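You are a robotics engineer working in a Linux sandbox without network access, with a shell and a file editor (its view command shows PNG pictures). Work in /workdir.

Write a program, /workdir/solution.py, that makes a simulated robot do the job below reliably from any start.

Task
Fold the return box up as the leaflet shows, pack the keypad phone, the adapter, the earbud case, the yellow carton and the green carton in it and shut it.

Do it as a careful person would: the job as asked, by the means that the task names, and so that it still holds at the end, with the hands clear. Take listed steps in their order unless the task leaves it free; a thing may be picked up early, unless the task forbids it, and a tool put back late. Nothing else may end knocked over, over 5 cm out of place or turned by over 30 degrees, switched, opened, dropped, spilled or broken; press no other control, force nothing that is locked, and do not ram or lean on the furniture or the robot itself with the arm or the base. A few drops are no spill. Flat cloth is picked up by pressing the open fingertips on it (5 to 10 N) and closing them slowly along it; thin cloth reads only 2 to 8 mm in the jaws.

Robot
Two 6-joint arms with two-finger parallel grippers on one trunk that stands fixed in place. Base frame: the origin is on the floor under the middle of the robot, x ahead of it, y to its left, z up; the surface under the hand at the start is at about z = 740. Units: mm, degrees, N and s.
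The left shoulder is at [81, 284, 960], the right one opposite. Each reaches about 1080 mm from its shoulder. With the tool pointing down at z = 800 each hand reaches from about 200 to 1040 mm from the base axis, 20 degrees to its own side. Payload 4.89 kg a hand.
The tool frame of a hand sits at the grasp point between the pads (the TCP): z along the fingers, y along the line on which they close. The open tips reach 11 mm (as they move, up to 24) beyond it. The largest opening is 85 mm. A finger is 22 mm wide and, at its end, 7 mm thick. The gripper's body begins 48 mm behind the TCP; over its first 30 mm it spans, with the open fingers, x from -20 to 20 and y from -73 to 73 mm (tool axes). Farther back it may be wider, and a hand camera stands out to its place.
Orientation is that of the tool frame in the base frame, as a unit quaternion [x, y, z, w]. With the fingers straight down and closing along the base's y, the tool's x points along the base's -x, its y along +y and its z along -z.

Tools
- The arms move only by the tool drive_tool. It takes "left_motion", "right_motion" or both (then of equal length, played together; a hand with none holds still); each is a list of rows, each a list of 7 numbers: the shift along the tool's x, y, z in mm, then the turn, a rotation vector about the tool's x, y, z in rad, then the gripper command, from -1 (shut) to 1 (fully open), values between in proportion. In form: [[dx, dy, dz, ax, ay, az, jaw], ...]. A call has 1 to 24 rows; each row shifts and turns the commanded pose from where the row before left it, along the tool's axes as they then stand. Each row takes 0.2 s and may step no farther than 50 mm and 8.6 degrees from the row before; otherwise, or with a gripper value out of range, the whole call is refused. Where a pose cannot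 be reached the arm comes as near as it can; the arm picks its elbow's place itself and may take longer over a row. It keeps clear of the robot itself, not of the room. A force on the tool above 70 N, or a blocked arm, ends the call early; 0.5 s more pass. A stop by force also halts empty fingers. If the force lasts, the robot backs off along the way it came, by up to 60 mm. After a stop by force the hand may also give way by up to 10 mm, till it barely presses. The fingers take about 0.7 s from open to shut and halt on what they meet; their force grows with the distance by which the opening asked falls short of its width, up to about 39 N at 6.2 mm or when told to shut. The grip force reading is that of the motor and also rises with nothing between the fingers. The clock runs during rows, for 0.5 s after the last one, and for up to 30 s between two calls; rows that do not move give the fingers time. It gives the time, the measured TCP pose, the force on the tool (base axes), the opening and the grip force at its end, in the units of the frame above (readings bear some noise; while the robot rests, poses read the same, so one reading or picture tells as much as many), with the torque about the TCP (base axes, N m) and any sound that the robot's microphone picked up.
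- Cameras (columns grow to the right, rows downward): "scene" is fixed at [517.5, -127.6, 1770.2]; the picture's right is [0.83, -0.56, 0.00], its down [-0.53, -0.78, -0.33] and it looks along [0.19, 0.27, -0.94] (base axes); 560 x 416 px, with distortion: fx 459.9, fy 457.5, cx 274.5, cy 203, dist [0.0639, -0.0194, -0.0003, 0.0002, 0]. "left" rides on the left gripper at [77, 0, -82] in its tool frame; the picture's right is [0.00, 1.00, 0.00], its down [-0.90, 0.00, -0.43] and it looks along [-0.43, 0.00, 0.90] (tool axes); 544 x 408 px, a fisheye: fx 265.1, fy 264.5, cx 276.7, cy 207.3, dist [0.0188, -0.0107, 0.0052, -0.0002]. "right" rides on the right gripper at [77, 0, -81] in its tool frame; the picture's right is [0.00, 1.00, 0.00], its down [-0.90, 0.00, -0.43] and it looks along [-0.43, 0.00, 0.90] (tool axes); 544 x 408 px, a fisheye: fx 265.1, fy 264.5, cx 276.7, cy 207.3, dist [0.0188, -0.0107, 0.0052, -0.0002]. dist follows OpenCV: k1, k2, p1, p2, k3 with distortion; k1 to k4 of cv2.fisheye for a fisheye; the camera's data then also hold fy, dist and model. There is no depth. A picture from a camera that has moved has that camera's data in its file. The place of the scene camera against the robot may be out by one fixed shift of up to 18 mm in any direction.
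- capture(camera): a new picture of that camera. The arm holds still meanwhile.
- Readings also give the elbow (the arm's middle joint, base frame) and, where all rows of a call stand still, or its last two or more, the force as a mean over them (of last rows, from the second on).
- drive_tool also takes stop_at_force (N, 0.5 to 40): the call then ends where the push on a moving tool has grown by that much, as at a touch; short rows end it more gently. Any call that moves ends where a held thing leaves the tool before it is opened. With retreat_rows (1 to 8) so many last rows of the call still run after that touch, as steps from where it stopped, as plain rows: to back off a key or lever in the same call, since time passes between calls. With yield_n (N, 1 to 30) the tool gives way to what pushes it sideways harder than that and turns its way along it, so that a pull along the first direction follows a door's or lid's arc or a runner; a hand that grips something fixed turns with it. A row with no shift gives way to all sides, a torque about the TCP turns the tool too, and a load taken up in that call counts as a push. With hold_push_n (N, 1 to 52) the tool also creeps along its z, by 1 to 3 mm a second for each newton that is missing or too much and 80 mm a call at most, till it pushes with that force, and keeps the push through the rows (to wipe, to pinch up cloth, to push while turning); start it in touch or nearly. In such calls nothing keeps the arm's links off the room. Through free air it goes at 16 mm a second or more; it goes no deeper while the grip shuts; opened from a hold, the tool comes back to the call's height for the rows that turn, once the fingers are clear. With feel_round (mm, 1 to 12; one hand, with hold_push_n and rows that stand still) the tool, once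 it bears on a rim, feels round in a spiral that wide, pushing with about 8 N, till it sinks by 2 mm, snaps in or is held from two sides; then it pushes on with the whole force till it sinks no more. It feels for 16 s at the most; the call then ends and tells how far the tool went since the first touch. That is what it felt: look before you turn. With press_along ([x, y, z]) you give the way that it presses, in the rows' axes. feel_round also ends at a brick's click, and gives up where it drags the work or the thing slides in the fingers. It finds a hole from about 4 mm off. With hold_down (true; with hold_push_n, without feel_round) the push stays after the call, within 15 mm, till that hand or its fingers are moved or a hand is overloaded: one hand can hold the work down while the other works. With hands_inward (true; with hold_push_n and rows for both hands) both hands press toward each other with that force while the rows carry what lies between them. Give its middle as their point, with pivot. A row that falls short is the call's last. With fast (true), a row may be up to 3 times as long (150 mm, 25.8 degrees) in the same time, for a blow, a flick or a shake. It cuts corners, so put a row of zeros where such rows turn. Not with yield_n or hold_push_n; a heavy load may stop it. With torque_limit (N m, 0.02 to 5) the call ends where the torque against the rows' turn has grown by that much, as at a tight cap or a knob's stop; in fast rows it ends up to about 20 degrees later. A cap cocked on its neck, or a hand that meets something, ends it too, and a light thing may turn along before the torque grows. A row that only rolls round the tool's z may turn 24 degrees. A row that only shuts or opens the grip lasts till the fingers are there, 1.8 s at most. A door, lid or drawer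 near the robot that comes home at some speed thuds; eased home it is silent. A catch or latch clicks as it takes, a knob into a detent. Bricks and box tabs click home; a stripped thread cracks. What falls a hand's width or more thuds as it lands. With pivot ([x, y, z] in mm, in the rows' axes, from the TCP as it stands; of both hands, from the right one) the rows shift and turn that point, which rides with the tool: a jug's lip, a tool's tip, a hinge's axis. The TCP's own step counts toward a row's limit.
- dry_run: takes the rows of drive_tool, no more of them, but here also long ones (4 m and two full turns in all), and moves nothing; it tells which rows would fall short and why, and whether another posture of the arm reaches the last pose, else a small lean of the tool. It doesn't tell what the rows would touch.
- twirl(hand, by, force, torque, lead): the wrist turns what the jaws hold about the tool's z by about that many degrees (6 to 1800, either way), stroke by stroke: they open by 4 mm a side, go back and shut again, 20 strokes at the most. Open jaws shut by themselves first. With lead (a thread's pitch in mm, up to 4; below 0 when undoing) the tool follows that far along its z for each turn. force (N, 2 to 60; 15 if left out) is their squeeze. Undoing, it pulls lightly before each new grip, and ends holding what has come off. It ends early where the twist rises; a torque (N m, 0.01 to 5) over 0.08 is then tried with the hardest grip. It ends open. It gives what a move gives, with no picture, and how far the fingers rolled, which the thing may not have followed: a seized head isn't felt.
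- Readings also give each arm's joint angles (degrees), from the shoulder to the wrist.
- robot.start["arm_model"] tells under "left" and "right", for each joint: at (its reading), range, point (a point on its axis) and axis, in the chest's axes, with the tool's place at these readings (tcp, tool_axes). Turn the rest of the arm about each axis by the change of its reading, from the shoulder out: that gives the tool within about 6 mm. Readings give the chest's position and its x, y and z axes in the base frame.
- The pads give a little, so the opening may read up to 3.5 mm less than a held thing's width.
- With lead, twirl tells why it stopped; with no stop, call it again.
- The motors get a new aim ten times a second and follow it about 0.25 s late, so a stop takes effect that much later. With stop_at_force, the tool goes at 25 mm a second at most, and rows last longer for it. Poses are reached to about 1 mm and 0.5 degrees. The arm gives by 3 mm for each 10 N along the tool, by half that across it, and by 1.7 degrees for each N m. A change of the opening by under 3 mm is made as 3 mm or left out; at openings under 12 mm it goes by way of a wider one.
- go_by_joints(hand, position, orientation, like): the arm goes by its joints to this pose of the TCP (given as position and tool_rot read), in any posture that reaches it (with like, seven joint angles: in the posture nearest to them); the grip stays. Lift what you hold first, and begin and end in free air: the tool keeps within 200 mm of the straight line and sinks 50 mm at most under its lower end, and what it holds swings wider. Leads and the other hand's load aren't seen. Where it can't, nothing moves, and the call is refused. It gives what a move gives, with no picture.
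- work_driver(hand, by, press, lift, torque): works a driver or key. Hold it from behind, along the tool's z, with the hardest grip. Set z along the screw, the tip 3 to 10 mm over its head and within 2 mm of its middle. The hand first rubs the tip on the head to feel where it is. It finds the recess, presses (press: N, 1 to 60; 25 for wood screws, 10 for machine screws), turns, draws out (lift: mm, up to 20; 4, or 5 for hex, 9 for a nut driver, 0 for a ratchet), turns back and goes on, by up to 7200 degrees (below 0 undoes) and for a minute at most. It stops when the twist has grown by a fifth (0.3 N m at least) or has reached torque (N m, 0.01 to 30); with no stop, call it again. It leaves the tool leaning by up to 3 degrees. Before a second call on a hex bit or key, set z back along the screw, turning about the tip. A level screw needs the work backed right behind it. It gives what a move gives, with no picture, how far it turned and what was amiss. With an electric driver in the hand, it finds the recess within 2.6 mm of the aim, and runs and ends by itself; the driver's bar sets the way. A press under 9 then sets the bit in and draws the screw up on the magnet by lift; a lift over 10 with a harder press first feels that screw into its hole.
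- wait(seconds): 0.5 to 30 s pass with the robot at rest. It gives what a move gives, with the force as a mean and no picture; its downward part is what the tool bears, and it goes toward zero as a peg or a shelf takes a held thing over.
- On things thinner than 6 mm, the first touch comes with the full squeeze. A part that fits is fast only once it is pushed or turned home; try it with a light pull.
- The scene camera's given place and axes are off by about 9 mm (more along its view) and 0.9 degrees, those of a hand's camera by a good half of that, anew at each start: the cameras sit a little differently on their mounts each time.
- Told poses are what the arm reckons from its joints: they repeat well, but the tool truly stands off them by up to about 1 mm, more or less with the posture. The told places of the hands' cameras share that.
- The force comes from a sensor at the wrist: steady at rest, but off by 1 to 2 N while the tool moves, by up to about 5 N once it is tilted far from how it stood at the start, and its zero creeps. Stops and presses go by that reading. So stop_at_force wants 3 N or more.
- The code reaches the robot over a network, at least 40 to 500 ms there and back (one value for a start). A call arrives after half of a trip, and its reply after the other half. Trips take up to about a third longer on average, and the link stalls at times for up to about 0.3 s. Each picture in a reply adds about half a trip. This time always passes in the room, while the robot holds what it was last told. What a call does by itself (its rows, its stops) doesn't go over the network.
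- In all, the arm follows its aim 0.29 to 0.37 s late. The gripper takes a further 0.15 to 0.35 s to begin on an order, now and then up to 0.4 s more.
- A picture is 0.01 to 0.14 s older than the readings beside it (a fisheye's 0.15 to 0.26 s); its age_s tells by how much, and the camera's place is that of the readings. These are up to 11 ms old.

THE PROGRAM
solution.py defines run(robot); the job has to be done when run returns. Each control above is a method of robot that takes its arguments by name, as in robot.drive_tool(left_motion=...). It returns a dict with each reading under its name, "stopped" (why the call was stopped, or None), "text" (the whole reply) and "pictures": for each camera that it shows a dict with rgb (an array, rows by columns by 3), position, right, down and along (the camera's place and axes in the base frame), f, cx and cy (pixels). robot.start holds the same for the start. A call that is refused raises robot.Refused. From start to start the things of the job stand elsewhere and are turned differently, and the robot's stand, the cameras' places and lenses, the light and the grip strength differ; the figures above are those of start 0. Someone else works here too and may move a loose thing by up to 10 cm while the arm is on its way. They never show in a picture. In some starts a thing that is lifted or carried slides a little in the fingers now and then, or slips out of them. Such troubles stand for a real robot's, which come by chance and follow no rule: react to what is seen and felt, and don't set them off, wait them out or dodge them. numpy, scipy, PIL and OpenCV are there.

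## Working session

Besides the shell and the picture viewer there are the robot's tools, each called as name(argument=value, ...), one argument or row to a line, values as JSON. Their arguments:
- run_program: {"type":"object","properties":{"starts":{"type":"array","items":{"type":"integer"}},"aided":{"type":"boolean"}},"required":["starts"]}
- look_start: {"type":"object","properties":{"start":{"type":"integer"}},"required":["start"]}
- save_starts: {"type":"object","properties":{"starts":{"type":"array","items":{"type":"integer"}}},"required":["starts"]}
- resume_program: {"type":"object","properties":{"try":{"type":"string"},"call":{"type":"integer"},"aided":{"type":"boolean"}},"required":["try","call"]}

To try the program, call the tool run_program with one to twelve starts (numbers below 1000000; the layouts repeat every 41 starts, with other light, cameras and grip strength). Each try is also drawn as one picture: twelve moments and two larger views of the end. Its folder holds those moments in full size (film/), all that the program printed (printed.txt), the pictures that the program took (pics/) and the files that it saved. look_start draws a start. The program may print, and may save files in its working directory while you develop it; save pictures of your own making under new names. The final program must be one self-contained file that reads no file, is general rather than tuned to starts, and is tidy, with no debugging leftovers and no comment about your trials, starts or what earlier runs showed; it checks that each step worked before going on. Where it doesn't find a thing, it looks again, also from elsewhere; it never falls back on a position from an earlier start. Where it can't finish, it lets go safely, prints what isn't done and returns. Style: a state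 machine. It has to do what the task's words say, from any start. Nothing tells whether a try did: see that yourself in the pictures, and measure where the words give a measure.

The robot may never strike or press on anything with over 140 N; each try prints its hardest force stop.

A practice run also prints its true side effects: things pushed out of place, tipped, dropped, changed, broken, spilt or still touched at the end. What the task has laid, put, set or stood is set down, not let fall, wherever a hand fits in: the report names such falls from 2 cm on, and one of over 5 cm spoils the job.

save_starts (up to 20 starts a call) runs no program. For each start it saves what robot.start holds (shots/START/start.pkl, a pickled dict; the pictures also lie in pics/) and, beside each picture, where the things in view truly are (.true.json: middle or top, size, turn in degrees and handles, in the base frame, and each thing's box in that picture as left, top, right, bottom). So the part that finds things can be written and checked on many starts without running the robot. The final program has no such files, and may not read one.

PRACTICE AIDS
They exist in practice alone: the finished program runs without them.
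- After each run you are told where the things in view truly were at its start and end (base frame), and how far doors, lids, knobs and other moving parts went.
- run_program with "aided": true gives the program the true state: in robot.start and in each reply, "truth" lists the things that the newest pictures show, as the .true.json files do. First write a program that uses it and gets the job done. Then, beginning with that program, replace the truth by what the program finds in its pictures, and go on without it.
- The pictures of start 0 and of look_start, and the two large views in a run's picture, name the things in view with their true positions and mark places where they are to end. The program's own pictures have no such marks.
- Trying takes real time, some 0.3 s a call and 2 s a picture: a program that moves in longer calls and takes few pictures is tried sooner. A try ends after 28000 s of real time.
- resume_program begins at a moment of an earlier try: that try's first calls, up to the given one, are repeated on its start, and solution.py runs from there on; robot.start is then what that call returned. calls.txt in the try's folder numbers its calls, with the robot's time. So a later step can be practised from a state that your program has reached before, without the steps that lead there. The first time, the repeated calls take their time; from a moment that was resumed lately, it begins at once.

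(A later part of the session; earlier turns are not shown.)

```bash
cd /workdir && cat src/b_vision.py
```

```text
# ---------------------------------------------------------------------------------------------- seeing

TABLE_Z = 740.0
CARD = 3.0   # thickness of the card
CELL = 4.0   # size of a cell of the table's map
GRID = np.stack(np.meshgrid(np.arange(200, 1400, CELL), np.arange(-720, 720, CELL), indexing="ij"), -1)
MOUNT_SPREAD = np.array([5.0, 5.0, 5.0, 0.6, 0.6, 0.6])  # how far off a hand's camera may sit, and be turned

# The rims of the box's panels on its right half, from front to back, and how high each stands.
RIMS = {
    "inner wall": ([(0, -146.5), (49, -146.5), (51, -149.2), (84, -149.2), (86, -146.5), (115.3, -146.5),
                    (117.8, -109.3)], CARD),
    "front ear": ([(123.7, -109.3), (150.5, -109.3), (160.3, -89), (160.3, -57.5)], CARD),
    "side": ([(161.8, -57.5), (161.8, 57.5)], CARD),
    "back ear": ([(160.3, 57.5), (160.3, 86), (150.5, 106), (123.7, 106)], CARD),
    "wing": ([(118, 108), (128, 111), (138, 121), (150, 144), (150, 194), (118, 206)], CARD),
    "flap": ([(111.5, 213), (101.5, 246), (0, 246)], CARD),
    "flat front wall": ([(122.3, -101), (122.3, -66)], CARD),
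    "flat back wall": ([(121.6, 66), (121.6, 101)], CARD),
    "raised front": ([(0, -62.1), (120, -62.1)], 44.8),
    "raised side": ([(123.1, -55), (123.1, 55)], 41.7),
}
FLAT_BLANK = ("inner wall", "front ear", "side", "back ear", "wing", "flap")
BLANK_SHAPE = np.array([point for name in FLAT_BLANK for point in RIMS[name][0]], float)
BLANK_SHAPE = np.concatenate([BLANK_SHAPE, BLANK_SHAPE[::-1] * [-1, 1]])

CARD_EDGES = (("card", "table"),)
ITEM_EDGES = (("thing", "table"), ("coloured", "white"))

Outline = namedtuple("Outline", "points normals heights")


def outline_of(lines, spacing, margin):
    """Evenly spread points along (corners, height) lines that run counterclockwise round a thing."""
    parts = []
    for corners, height in lines:
        for a, b in zip(np.array(corners[:-1], float), np.array(corners[1:], float)):
            length = np.linalg.norm(b - a)
            if length > 2 * margin:
                along, count = (b - a) / length, max(1, round((length - 2 * margin) / spacing))
                parts += [(a + along * (margin + (length - 2 * margin) * (k + 0.5) / count),
                           (along[1], -along[0]), height) for k in range(count)]
    return Outline(*map(np.array, zip(*parts)))


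def box_outline(names):
    right = [RIMS[name] for name in names]
    return outline_of(right + [([(-x, y) for x, y in corners[::-1]], h) for corners, h in right], 5.0, 2.0)


def rounded_shape(size, radius):
    """The corners of a rectangle with rounded corners, counterclockwise."""
    return np.array([(np.array(size[:2]) / 2 - radius) * np.sign(ray(45 + quarter)) + radius * ray(quarter + angle)
                     for quarter in range(0, 360, 90) for angle in np.linspace(0, 90, 2 + int(radius / 4))])


def on_map(*shapes, margin=0.0):
    """The cells of the table's map that these polygons cover, grown by margin."""
    cells = np.zeros(GRID.shape[:2], np.uint8)
    for shape in shapes:
        cv2.fillPoly(cells, [np.round((shape[:, 1::-1] - GRID[0, 0, ::-1]) / CELL).astype(np.int32)], 1)
    return distance_to(cells > 0) <= margin


def distance_to(cells):
    return CELL * cv2.distanceTransform(np.uint8(~cells), cv2.DIST_L2, cv2.DIST_MASK_PRECISE)


class Picture:
    """A picture of a hand's camera. Its colours are told against the table's, which cancels tint and shade."""

    def __init__(self, data, mount):
        self.mount = mount
        self.place = np.array(data["position"], float)
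        self.axes = np.array([data["right"], data["down"], data["along"]], float)
        self.focal, self.centre = np.array([data["f"], data["fy"]]), np.array([data["cx"], data["cy"]])
        self.dist = np.array(data["dist"][:4], float)
        self.rgb = np.float32(data["rgb"])
        logs = np.log(cv2.GaussianBlur(self.rgb, (0, 0), 0.7) + 4)
        red, blue, light = logs[..., 0] - logs[..., 1], logs[..., 2] - logs[..., 1], logs.mean(-1)
        brown = (red > 0.12) & (red < 0.6) & (blue < -0.22) & (blue > -0.9) & (light > 3.8)
        if brown.sum() < 1500:
            raise Trouble("a picture shows no table")
        red, blue, light = (layer - np.median(layer[brown]) for layer in (red, blue, light))
        rows, columns = np.indices(light.shape)
        clear = np.hypot(columns - self.centre[0], rows - self.centre[1]) < 1.07 * self.focal[0]
        clear[[0, -1]] = clear[:, [0, -1]] = False
        table = np.float32((np.hypot(red / 0.12, blue / 0.18) < 1) & (light > -1.5) & clear)
        grey = (abs(red + 0.28) < 0.15) & (abs(blue - 0.37) < 0.18)
        shade = cv2.blur(table * light, (41, 41)) / (cv2.blur(table, (41, 41)) + 0.01)
        dark = ((grey & (light - shade < -0.1)) | (light < -1.3)) & (table == 0)
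        _, blobs = cv2.connectedComponents(np.uint8(dark | ~clear))
        kinds = {
            "table": table > 0,
            "thing": table == 0,
            "card": grey & (light > -0.55),
            "white": grey & (light - shade > 0.15),
            "green": (red < -0.48) & (blue < 0.3),
            "yellow": (red < -0.06) & (red > -0.42) & (blue < -0.16) & (light > -0.7),
            "pink": (red > -0.1) & (blue > 0.33) & (light > -0.5),
            "blue": (red < -0.25) & (blue > 0.58),
            "black": dark & (blobs != blobs[0, 0]) & (blue < 0.58) & (red > -0.48),
        }
        kinds["coloured"] = kinds["thing"] & ~kinds["white"]
        self.kinds = {name: np.float32(kind & clear) for name, kind in kinds.items()}

    def project(self, points, mount=None):
        mount = self.mount if mount is None else mount
        turn = Rotation.from_rotvec(mount[3:], degrees=True).as_matrix()
        x, y, z = np.moveaxis(((points - self.place) @ self.axes.T - mount[:3]) @ turn, -1, 0)
        radius = np.hypot(x, y) + 1e-9
        angle = np.minimum(np.arctan2(radius, z), 1.5)
        scale = angle * np.polyval([*self.dist[::-1], 1], angle ** 2) / radius
        return np.stack([x * scale, y * scale], -1) * self.focal + self.centre

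    @staticmethod
    def read(layer, pixels):
        return cv2.remap(layer, np.float32(pixels), None, cv2.INTER_LINEAR)

    def shows(self, kind, points):
        """How much each of these points (rows by columns by 3) looks like that kind of surface."""
        return self.read(self.kinds[kind], self.project(points))

    def mapped(self, kind, height):
        return self.shows(kind, np.dstack([GRID, np.full(GRID.shape[:2], TABLE_Z + height)]))

    def silhouette(self, outline, frame):
        """The outline as it is seen from here: the foot of the faces in view and the top of the others."""
        facing = ((frame.to_local(self.place)[:2] - outline.points) * outline.normals).sum(-1) > 0
        return np.column_stack([outline.points, np.where(facing, 0, outline.heights)])

    def edges(self, outline, frame, contrasts, reach):
        """Looks across the outline, within reach pixels, for a step between an (inside, outside) pair of kinds."""
        points = self.silhouette(outline, frame)
        normals = np.column_stack([outline.normals, 0 * outline.heights])
        pixels = self.project(frame.to_base(points))
        along = self.project(frame.to_base(points + np.cross(UP, normals))) - pixels
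        across = np.stack([-along[:, 1], along[:, 0]], -1) / (np.linalg.norm(along, axis=1, keepdims=True) + 1e-9)
        across *= np.sign(((self.project(frame.to_base(points + normals)) - pixels) * across).sum(-1))[:, None]
        steps = np.arange(-2 * reach - 14, 2 * reach + 15) / 2
        lines = pixels[:, None] + steps[:, None] * across[:, None]
        middle, depths = np.arange(14, len(steps) - 14), np.arange(4, 8)[:, None]
        near = np.min([np.where(np.minimum(self.read(self.kinds[inside], lines)[:, middle - depths].mean(1),
                                           self.read(self.kinds[outside], lines)[:, middle + depths].mean(1)) > 0.7,
                                abs(steps[middle]) + 100 * rank, np.inf)
                       for rank, (inside, outside) in enumerate(contrasts)], 0)
        found = np.flatnonzero(np.isfinite(near.min(1)))
        colours, at = self.read(self.rgb, lines)[found], middle[near[found].argmin(1)]
        for _ in range(3):
            window = np.take_along_axis(colours, (at[:, None] + np.arange(-6, 7))[..., None], 1)
            within, beyond = window[:, :2].mean(1), window[:, -2:].mean(1)
            contrast = within - beyond
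            share = ((window - beyond[:, None]) * contrast[:, None]).sum(-1) / ((contrast ** 2).sum(-1)[:, None] + 1)
            offset = steps[at] + (np.clip(share, 0, 1).sum(1) - 6.5) / 2
            at = np.clip(np.round(2 * (offset - steps[0])).astype(int), 6, len(steps) - 7)
        return found, points[found], pixels[found] + offset[:, None] * across[found], across[found]


def fit_outline(pictures, outline, frame, contrasts=CARD_EDGES, reaches=(10, 5, 3, 2), calibrate=False):
    """Moves frame till the outline lies on the pictures' edges; with calibrate, corrects the cameras too.

    Returns the frame, and for each point of the outline whether an edge was seen right on it.
    """
    mounts = list({id(picture.mount): picture.mount for picture in pictures}.values()) if calibrate else []
    slots = {id(mount): slice(3 + 6 * k, 9 + 6 * k) for k, mount in enumerate(mounts)}
    guess = np.array([*frame.origin[:2], frame.yaw])
    values = np.concatenate([guess, *mounts])
    for reach in reaches:
        edges = [picture.edges(outline, frame, contrasts, reach) for picture in pictures]

        def misses(trial):
            moved = Frame(*trial[:2], frame.origin[2], trial[2])
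            return [((picture.project(moved.to_base(points), trial[slots[id(picture.mount)]] if calibrate else None)
                      - pixels) * across).sum(-1) for picture, (_, points, pixels, across) in zip(pictures, edges)]

        def errors(trial):
            return np.concatenate([*misses(trial), (trial[:3] - guess) / 50,
                                   *(trial[slot] / MOUNT_SPREAD for slot in slots.values())])

        values = least_squares(errors, values, loss="cauchy", f_scale=reach / 4, x_scale="jac", max_nfev=15).x
        frame = Frame(*values[:2], frame.origin[2], wrap(values[2]))
        for mount in mounts:
            mount[:] = values[slots[id(mount)]]
    seen = np.zeros(len(outline.points), bool)
    for (found, *_), miss in zip(edges, misses(values)):
        seen[found[abs(miss) < 1.3]] = True
    return frame, seen


def pins_down(outline, seen):
    """How many points' worth of edge were seen across the direction in which a fit is least sure."""
    return np.linalg.eigvalsh(outline.normals[seen].T @ outline.normals[seen])[0]


def share_bare(pictures, outline, frame):
    """How much of the rim in view shows bare table, which speaks against the box being there."""
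    normals = np.column_stack([outline.normals, 0 * outline.heights])
    table, card = (sum(picture.shows(kind, frame.to_base(picture.silhouette(outline, frame) - 4 * normals)[None]).sum()
                       for picture in pictures) for kind in ("table", "card"))
    return table / (table + card + 1)


def sweep_for_box(pictures, outline, frame):
    """The place round about frame at which the outline best parts card from table."""
    shifts = np.array([(x, y, 0) for x in range(-120, 121, 8) for y in range(-120, 121, 8)])
    normals = np.column_stack([outline.normals, 0 * outline.heights])
    trials = []
    for yaw in frame.yaw + np.arange(-40, 41, 4):
        turned, score = Frame(*frame.origin, yaw), 0
        for picture in pictures[-4:]:
            rim = picture.silhouette(outline, turned)
            inner, outer = (turned.to_base(rim + depth * normals)[::3] + shifts[:, None] for depth in (-8, 8))
            score += (picture.shows("card", inner) * picture.shows("table", outer)).sum(1)
        trials.append((score.max(), Frame(*(frame.origin + shifts[score.argmax()]), yaw)))
    return max(trials, key=lambda trial: trial[0])[1]


def search_blank(pictures):
    """Finds the flat blank anywhere on the table; returns its frame and the share of its rim that was seen."""
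    table, card = (sum(picture.mapped(kind, CARD) for picture in pictures) for kind in ("table", "card"))
    table, card = (layer / np.maximum(table + card, 1) for layer in (table, card))
    half = int(300 / CELL)
    best = []
    for yaw in range(-180, 180, 4):
        inside = np.zeros((2 * half + 1, 2 * half + 1), np.uint8)
        corners = Frame(0, 0, 0, yaw).to_base(BLANK_SHAPE)[:, 1::-1] / CELL + half
        cv2.fillPoly(inside, [np.round(corners).astype(np.int32)], 1)
        ring = np.float32(cv2.dilate(inside, np.ones((7, 7))) - inside)
        inside = np.float32(inside) / inside.sum()
        score = (cv2.filter2D(table, -1, ring / ring.sum() - 6 * inside, borderType=cv2.BORDER_CONSTANT)
                 + cv2.filter2D(card, -1, inside / 2, borderType=cv2.BORDER_CONSTANT))
        best.append((score.max(), yaw, GRID[np.unravel_index(score.argmax(), score.shape)]))
    first = max(best, key=lambda entry: entry[0])
    second = max((entry for entry in best if abs(wrap(entry[1] - first[1])) > 150), key=lambda entry: entry[0])
    outline = box_outline(FLAT_BLANK)
    fits = [max((fit_outline([picture], outline, Frame(*place, TABLE_Z, yaw))
                 for picture in pictures), key=lambda fit: fit[1].sum()) for _, yaw, place in (first, second)]
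    frame, seen = max(fits, key=lambda fit: fit[1].sum())
    return frame, seen.mean()


class Item:
    """A thing to be packed: its looks, its place in the box, and where it was last seen."""

    def __init__(self, name, size, radius, colour, grip_axis, berth, berth_closing):
        self.name, self.size, self.colour = name, size, colour
        self.grip_axis, self.berth, self.berth_closing = grip_axis, berth, berth_closing
        self.shape = rounded_shape(size, radius)
        self.outline = outline_of([([*self.shape, self.shape[0]], size[2] - radius / 8)], 3.0, 1.0)
        self.frame = None
        self.packed = False

    def footprint(self):
        return self.frame.to_base(self.shape)

    def fit(self, picture, frame, reaches=(6, 3, 2)):
        """The item's frame near this one, and the share of its outline that bears the fit out."""
        frame, seen = fit_outline([picture], self.outline, frame, ITEM_EDGES, reaches)
        rim = picture.silhouette(self.outline, frame)
        rim[:, :2] -= 5 * self.outline.normals
        tinted = picture.shows(self.colour, frame.to_base(rim)[None]).mean()
        worst_side = min(seen[self.outline.normals @ ray(angle) > 0.7].mean() for angle in range(0, 360, 90))
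        return frame, (2 * seen.mean() + worst_side) / 3 * (tinted > 0.25)

    def search(self, picture, region, floor=TABLE_Z):
        """The best fit to any patch of the item's colour within this region of the map."""
        patches = np.uint8((picture.mapped(self.colour, floor - TABLE_Z + self.size[2] / 2) > 0.5) & region)
        patches = cv2.morphologyEx(patches, cv2.MORPH_CLOSE, np.ones((3, 3)))
        _, _, stats, middles = cv2.connectedComponentsWithStats(patches)
        area = stats[1:, cv2.CC_STAT_AREA] * CELL ** 2 / (self.size[0] * self.size[1])
        shifts = np.array([(x, y, 0) for x in range(-18, 19, 3) for y in range(-18, 19, 3)])
        normals = np.column_stack([self.outline.normals, 0 * self.outline.heights])
        fits = [(None, 0.0)]
        for middle in middles[1:][(area > 0.2) & (area < 5)]:
            trials = []
            for yaw in range(0, 180, 9):
                frame = Frame(*(GRID[0, 0] + CELL * middle[::-1]), floor, yaw)
                rim = picture.silhouette(self.outline, frame)
                inner, outer = (frame.to_base(rim + depth * normals)[::2] + shifts[:, None] for depth in (-2.5, 3.5))
                score = (picture.shows(self.colour, inner) - picture.shows(self.colour, outer)
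                         + picture.shows("thing", inner) - picture.shows("thing", outer)).mean(1)
                trials.append((score.max(), Frame(*(frame.origin + shifts[score.argmax()]), yaw)))
            best = max(trials, key=lambda trial: trial[0])[1]
            fits += [self.fit(picture, Frame(*best.origin, best.yaw + quarter)) for quarter in (0, 90)]
        return max(fits, key=lambda fit: fit[1])


def things_to_pack():
    """In the order of packing: the back row of the box first, gripped across it, then the front row."""
    return [Item("keypad phone", (44, 98, 17), 7, "blue", 0, (48, 26), 90),
            Item("yellow carton", (38, 72, 18), 1, "yellow", 0, (-55, 29), 90),
            Item("green carton", (38, 56, 17), 1, "green", 1, (69, -21), 0),
            Item("adapter", (36, 44, 18), 4, "black", 1, (-3, -21), 0),
            Item("earbud case", (48, 42, 18), 15, "pink", 0, (-72, -19), 0)]


def table_top(pictures, blank):
    """The cells of the map that are table, bare or under the blank or a small thing, and the x of its near edge."""
    bare = np.uint8(np.max([picture.mapped("table", 0) for picture in pictures], 0) > 0.5)
    bare = cv2.morphologyEx(cv2.morphologyEx(bare, cv2.MORPH_CLOSE, np.ones((3, 3))), cv2.MORPH_OPEN, np.ones((3, 3)))
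    _, labels, stats, _ = cv2.connectedComponentsWithStats(bare)
    bare = np.isin(labels, 1 + np.flatnonzero(stats[1:, cv2.CC_STAT_AREA] * CELL ** 2 > 30000))
    columns = bare.any(0) & (abs(GRID[0, :, 1]) < 450)
    if not columns.any():
        raise Trouble("the table isn't in view")
    edge = np.percentile(GRID[bare[:, columns].argmax(0), 0, 0], 25)
    top = np.uint8(bare | on_map(blank, margin=8))
    top = cv2.morphologyEx(top, cv2.MORPH_CLOSE, cv2.getStructuringElement(cv2.MORPH_ELLIPSE, (21, 21)))
    return (top > 0) & (GRID[..., 0] >= edge), edge
```

```bash
cd /workdir && cat src/c_fold.py
```

```text
# --------------------------------------------------------------------------------------------- folding

def wall_point(wall, top, inner, distance, push=0.0):
    """(Y, z) on the inner wall's outer face, or push deep in it, for these angles of the three front creases."""
    links = ((41.1, wall), (6.7, wall + top), (distance, wall + top + inner), (1.5 - push, wall + top + inner - 90))
    return [-60.6, 1.5] + sum(length * ray(angle) for length, angle in links) * [-1, 1]


def lid_point(back, lid, distance):
    """(Y, z) on the lid's outer face for these angles of the two back creases."""
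    return [60.6, 1.5] + 41 * ray(back) + distance * ray(back + lid) + 1.5 * ray(back + lid - 90)


def height_over(arm, pose):
    return arm.pose.place[2] - pose.place[2]


def bear_on(arm, pose_at, height, force):
    """Sets the fingertips on card that lies at this height, and keeps pressing; pose_at takes their height."""
    arm.travel(pose_at(max(height + 50, 90)))
    arm.move(pose_at(height + 21))
    if not arm.touch(pose_at(height - 10)) or abs(height_over(arm, pose_at(height))) > 8:
        raise Trouble("the card isn't where it should be held")
    arm.hold_down(force)


def hold_flat(arm, box, y):
    """Holds the blank on the table, the wrist leaning out of the other hand's way."""
    bear_on(arm, lambda z: box.finger((52 * arm.side, y, z), 0, (20 * arm.side, 0), (arm.side, 0)), CARD, 38)


def hold_front_wall(arm, box):
    bear_on(arm, lambda z: box.finger((20 * arm.side, -52, z), 0, (0, -42), (0, 1)), 50, 20)


def catch_edge(arm, pose_at, edge, force):
    """Presses the side of a fingertip on the cut edge of a flat panel, so that friction can lift the panel.

    pose_at takes the finger's distance out and its height. Returns both as they are then, or None if
    there is no edge to be felt.
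    """
    arm.travel(pose_at(edge + 7, 70))
    arm.move(pose_at(edge + 7, 22))
    floor = height_over(arm, pose_at(edge, 0)) if arm.touch(pose_at(edge + 7, -4), 3) else -1.0
    if floor > 2.5:
        raise Trouble("something lies beside the blank's edge")
    outward, unloaded = pose_at(1, 0).place - pose_at(0, 0).place, arm.force
    arm.move(pose_at(edge + 7, floor - 0.6), pose_at(edge + 2, floor - 0.6), step=3)
    for depth in force / SIDE_STIFFNESS + 0.3 + np.arange(0, 9, 2):
        arm.move(pose_at(edge - depth, floor - 0.6), step=3)
        if (arm.force - unloaded) @ outward > force - 2:
            return edge - depth, floor
    return None


def fold_over(arm, box, hinge, y, length, force, last):
    """Turns a side wall or wing from flat over to the angle last; returns the finger's pose for any angle."""
    def pose_at(out, z):
        return box.finger((arm.side * (hinge + out), y, z), 90 * arm.side, rim=(-arm.side, 0))

    def arc(angle):
        if angle > 90:
            out, z = (length - 6) * ray(angle) + 1.5 * ray(angle - 90)
            return pose_at(out, floor + 1.5 + z)
        preload = (length - reach) * np.interp(angle, [0, 30, 60], [1, 0.9, 0])
        return pose_at(length * cos(angle) + 1.5 * sin(angle) - preload,
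                       floor + min(length * (sin(angle) - angle / 320) - 0.5, 0.75 * length))

    caught = catch_edge(arm, pose_at, length, force)
    if not caught:
        raise Trouble("a panel's edge can't be felt")
    reach, floor = caught
    angles = (0, 2, 5, 8, 12, 16, 22, 30, 40, 50, 60, 75, 90, 105, 120, 135, 150, 160)
    arm.move(*[arc(angle) for angle in angles if angle < last], arc(last))
    return arc


def crease_side(arm, box):
    """Presses the side wall far over, since it springs back by nearly half."""
    arc = fold_over(arm, box, 121.6, 0, 40.2, 9, 145)
    arm.hold_down(22)
    arm.rig.wait(3)
    arm.take_aim_from_reading()
    arm.holding_down = False
    arm.move(arc(135), arc(120), arc(100), shifted(arc(90), UP * 20), shifted(arc(60), UP * 35))


def crease_wing(arm, box):
    arc = fold_over(arm, box, 117.1, 162, 32.9, 11, 178)
    arm.move(arm.aim, dwell=15)
    arm.move(arc(150), arc(135), arc(120), arc(100), shifted(arc(80), UP * 25), shifted(arc(80), UP * 45))


def crease_ear(arm, box, end):
    """Sweeps the front (end -1) or back (end 1) ear of a standing side wall in and far round."""
    def pose_at(angle, z):
        normal = ray(angle)
        place = [121.6, 57.2] + 33 * ray(angle + 90) + normal * (1.4 + abs(normal) @ FINGER_HALF)
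        return box.finger((*place * [arm.side, end], z), 90 * arm.side)

    arm.travel(pose_at(-75, 60))
    arm.move(*[pose_at(angle, 22 if angle < 0 else 6) for angle in (*range(-75, 151, 15), 158)],
             dwell=10 if end > 0 else 3)
    arm.move(*[pose_at(angle, 6) for angle in (140, 120, 100, 80, 70)], pose_at(70, 60))


def lift_by_edge(arm, pose_at, edge, force, angles, back):
    """Lifts a panel by its side edge; pose_at takes the distance out, the table's height and the angle.

    Tells whether there was a flat panel to lift.
    """
    caught = catch_edge(arm, lambda out, z: pose_at(out, z, 0), edge, force)
    if not caught:
        arm.lift(70)
        return False
    reach, floor = caught
    arm.move(*[pose_at(reach, floor - 0.5, angle) for angle in angles])
    kept = arm.force @ (pose_at(1, 0, 0).place - pose_at(0, 0, 0).place) > force / 3
    arm.move(*[pose_at(reach, floor - 0.5, angle) for angle in back], pose_at(edge + 12, floor + 5, back[-1]),
             pose_at(edge + 12, floor + 45, back[-1]))
    if not kept:
        raise Trouble("a panel slipped off the finger")
    return True


def lift_front_wall(arm, box):
    """Creases the front wall, so that it stays high enough for a finger to get under it."""
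    def pose_at(out, floor, angle):
        bend = np.interp(angle, [0, 10, 25, 55], [0, 2.5, 5, 6])
        y, z = wall_point(angle, bend, bend, 21)
        return box.finger((arm.side * out, y, floor + z), 90 * arm.side, rim=(-arm.side, 1))

    return lift_by_edge(arm, pose_at, 116.8, 12, (1, 3, 5, 8, 12, 16, 20, 25, 30, 37, 45, 52, 60, 68, 76, 82, 88),
                        (80, 70, 60, 50))


def crease_flap(arm, box):
    """Creases the flap only lightly: it holds the lid shut by springing against the front wall."""
    def pose_at(out, floor, angle):
        y, z = 24 * ray(angle) + 1.5 * ray(angle - 90)
        return box.finger((arm.side * out, 212.6 + y, floor + 1.5 + z), 90 * arm.side, (0, -20), (-arm.side, -1))

    return lift_by_edge(arm, pose_at, 104.3, 14, (2, 5, 9, 14, 20, 28, 38, 50, 62, 75, 88, 100, 108), (90, 75, 60))


def roll_front_wall(arm, box):
    """One finger stands the front wall up, the other rolls the inner wall over the ears; then they pinch both."""
    def jaws(front, rear):
        return box.jaws(40 * arm.side, front, rear, arm.side)

    def push(wall, top, inner, opening, depth=0):
        lower = np.interp(wall + top + inner, [125, 145], [1, 0])
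        rear = wall_point(wall, top, inner, 27 + 3 * lower, depth) - 7 * lower * ray(45)
        return jaws(rear - opening * ray(45), rear)

    def roll(wall, top, inner):
        return jaws((-62.6 - 18.5 * sin(90 - max(wall, 87)), 20), wall_point(wall, top, inner, 27, 3))

    arm.travel(jaws((-165, 70), (-155, 80)))
    arm.move(push(20, 0, 0, 14))
    arm.move(*[push(*stage) for stage in ((40, 0, 0, 14), (55, 3, 2, 18), (70, 6, 4, 24), (85, 8, 7, 30, 1),
                                          (90, 20, 10, 36, 2), (90, 35, 12, 38, 2), (89, 50, 12, 40, 2))])
    for stage in ((85, 65, 12), (83, 84, 12), (83, 90, 18), (85, 90, 30), (86, 90, 42), (87, 90, 52)):
        arm.move(roll(*stage))
    arm.move(*[jaws((-62.6, z), (-34, z)) for z in (20, 12, 5)], step=4)
    for opening in (22, 17, 13, 9):
        arm.move(jaws((-62.6, 5), (opening - 62.6, 5)), dwell=2)
    arm.move(arm.aim._replace(opening=0), dwell=4)
    arm.grip(30)
    arm.move(shifted(arm.aim, UP * 65))


def seat_tabs(arm, box, x):
    """Presses the top of the rolled wall, which drives its tabs into their slots."""
    def pose_at(z):
        return box.finger((x, -52, z), 90 * arm.side)

    arm.travel(pose_at(70))
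    arm.move(pose_at(56))
    if arm.touch(pose_at(38)) and arm.rig.clicks < 2:
        arm.move(shifted(arm.aim, -7 * UP), step=2)
    arm.move(pose_at(70))


def raise_back_wall(arm, box):
    """Takes the lid by its wing and swings it up, which creases the back wall; it then stays half raised."""
    def pose_at(angle, opening, above=0):
        y, z = [60.6, 1.5] + 107.4 * ray(angle) + 20.5 * ray(angle + 90)
        turn = box.attitude(0, (0, -8 - angle * 52 / 90))
        return Pose(box.to_base((116 * arm.side, y, z + above)) - turn.apply(UP * 12), turn, opening)

    arm.travel(pose_at(0, 30, 60))
    if arm.touch(pose_at(0, 30), 6):
        raise Trouble("the wing isn't standing where it should")
    arm.grip(0)
    if not 1 < arm.width < 7:
        raise Trouble("the wing isn't in the fingers")
    arm.move(*[pose_at(angle, 0) for angle in (5, *range(10, 91, 10))], dwell=10)
    kept = arm.width > 1
    arm.move(*[pose_at(angle, 0) for angle in (80, 70, 60)])
    arm.grip(26)
    arm.move(*[shifted(arm.aim, box.turn.apply([0, -30, z])) for z in (40, 90)])
    if not kept:
        raise Trouble("the wing slipped out of the fingers")


def lid_finger(box, point, x=5, lean=(22, 0)):
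    return box.finger((x, *point), 0, lean, (1, -1))


def swing_lid(arm, box):
    """Pushes the lid over from behind till it hangs two thirds shut, then keeps it there from near its hinge."""
    arm.travel(lid_finger(box, (100, 190), 40, (28, 0)))
    arm.move(*[lid_finger(box, point, 40, (28, 0)) for point in ((185, 170), (185, 85))])
    arm.move(*[lid_finger(box, lid_point(back, 0, 111) - [0, 15], x, (lean, 0))
               for back, x, lean in ((55, 40, 28), (65, 30, 26), (75, 20, 24), (85, 10, 22))])
    arm.move(*[lid_finger(box, lid_point(90, lid, distance))
               for lid, distance in ((0, 95), (10, 90), (20, 85), (30, 80), (40, 80), (50, 80), (60, 80))])
    arm.move(lid_finger(box, lid_point(90, 60, 60) - [0, 1], lean=(22, 5)),
             lid_finger(box, lid_point(90, 62, 40) - [0, 3], lean=(22, 12)))


def tuck_flap(left, right, box):
    """The left finger bends the flap in behind the front wall while the right one lowers the lid."""
    def tucking(y, z):
        return box.finger((0, y, z), 0, (-23, -4), (-1, 1))

    def lowering(depth):
        return lid_finger(box, lid_point(90, 67, 40) - [0, depth], lean=(22, 12))

    left.take_aim_from_reading()
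    left.holding_down = False
    left.move(*[shifted(left.aim, box.turn.apply(shift)) for shift in ([0, -15, 15], [0, -40, 25])])
    right.move(lowering(3))
    left.travel(tucking(-85, 61))
    left.move(*[tucking(*point) for point in ((-68, 61), (-62, 54), (-56, 49), (-50, 48), (-43, 48))], step=5)
    right.move(lowering(6), lowering(10), lowering(14), step=2)
    right.take_aim_from_reading()
    left.move(*[shifted(left.aim, box.turn.apply(shift)) for shift in ([0, -30, 10], [-100, -60, 60])])
    right.move(shifted(right.aim, UP * 10), shifted(right.aim, UP * 45), step=10)


def lid_height(arm, box):
    """Feels how high the front of the lid stands."""
    arm.travel(box.finger((0, -30, 95)))
    if not arm.touch(box.finger((0, -30, 30)), 3):
        raise Trouble("there is no lid over the box")
    return height_over(arm, box.finger((0, -30, 0)))
```

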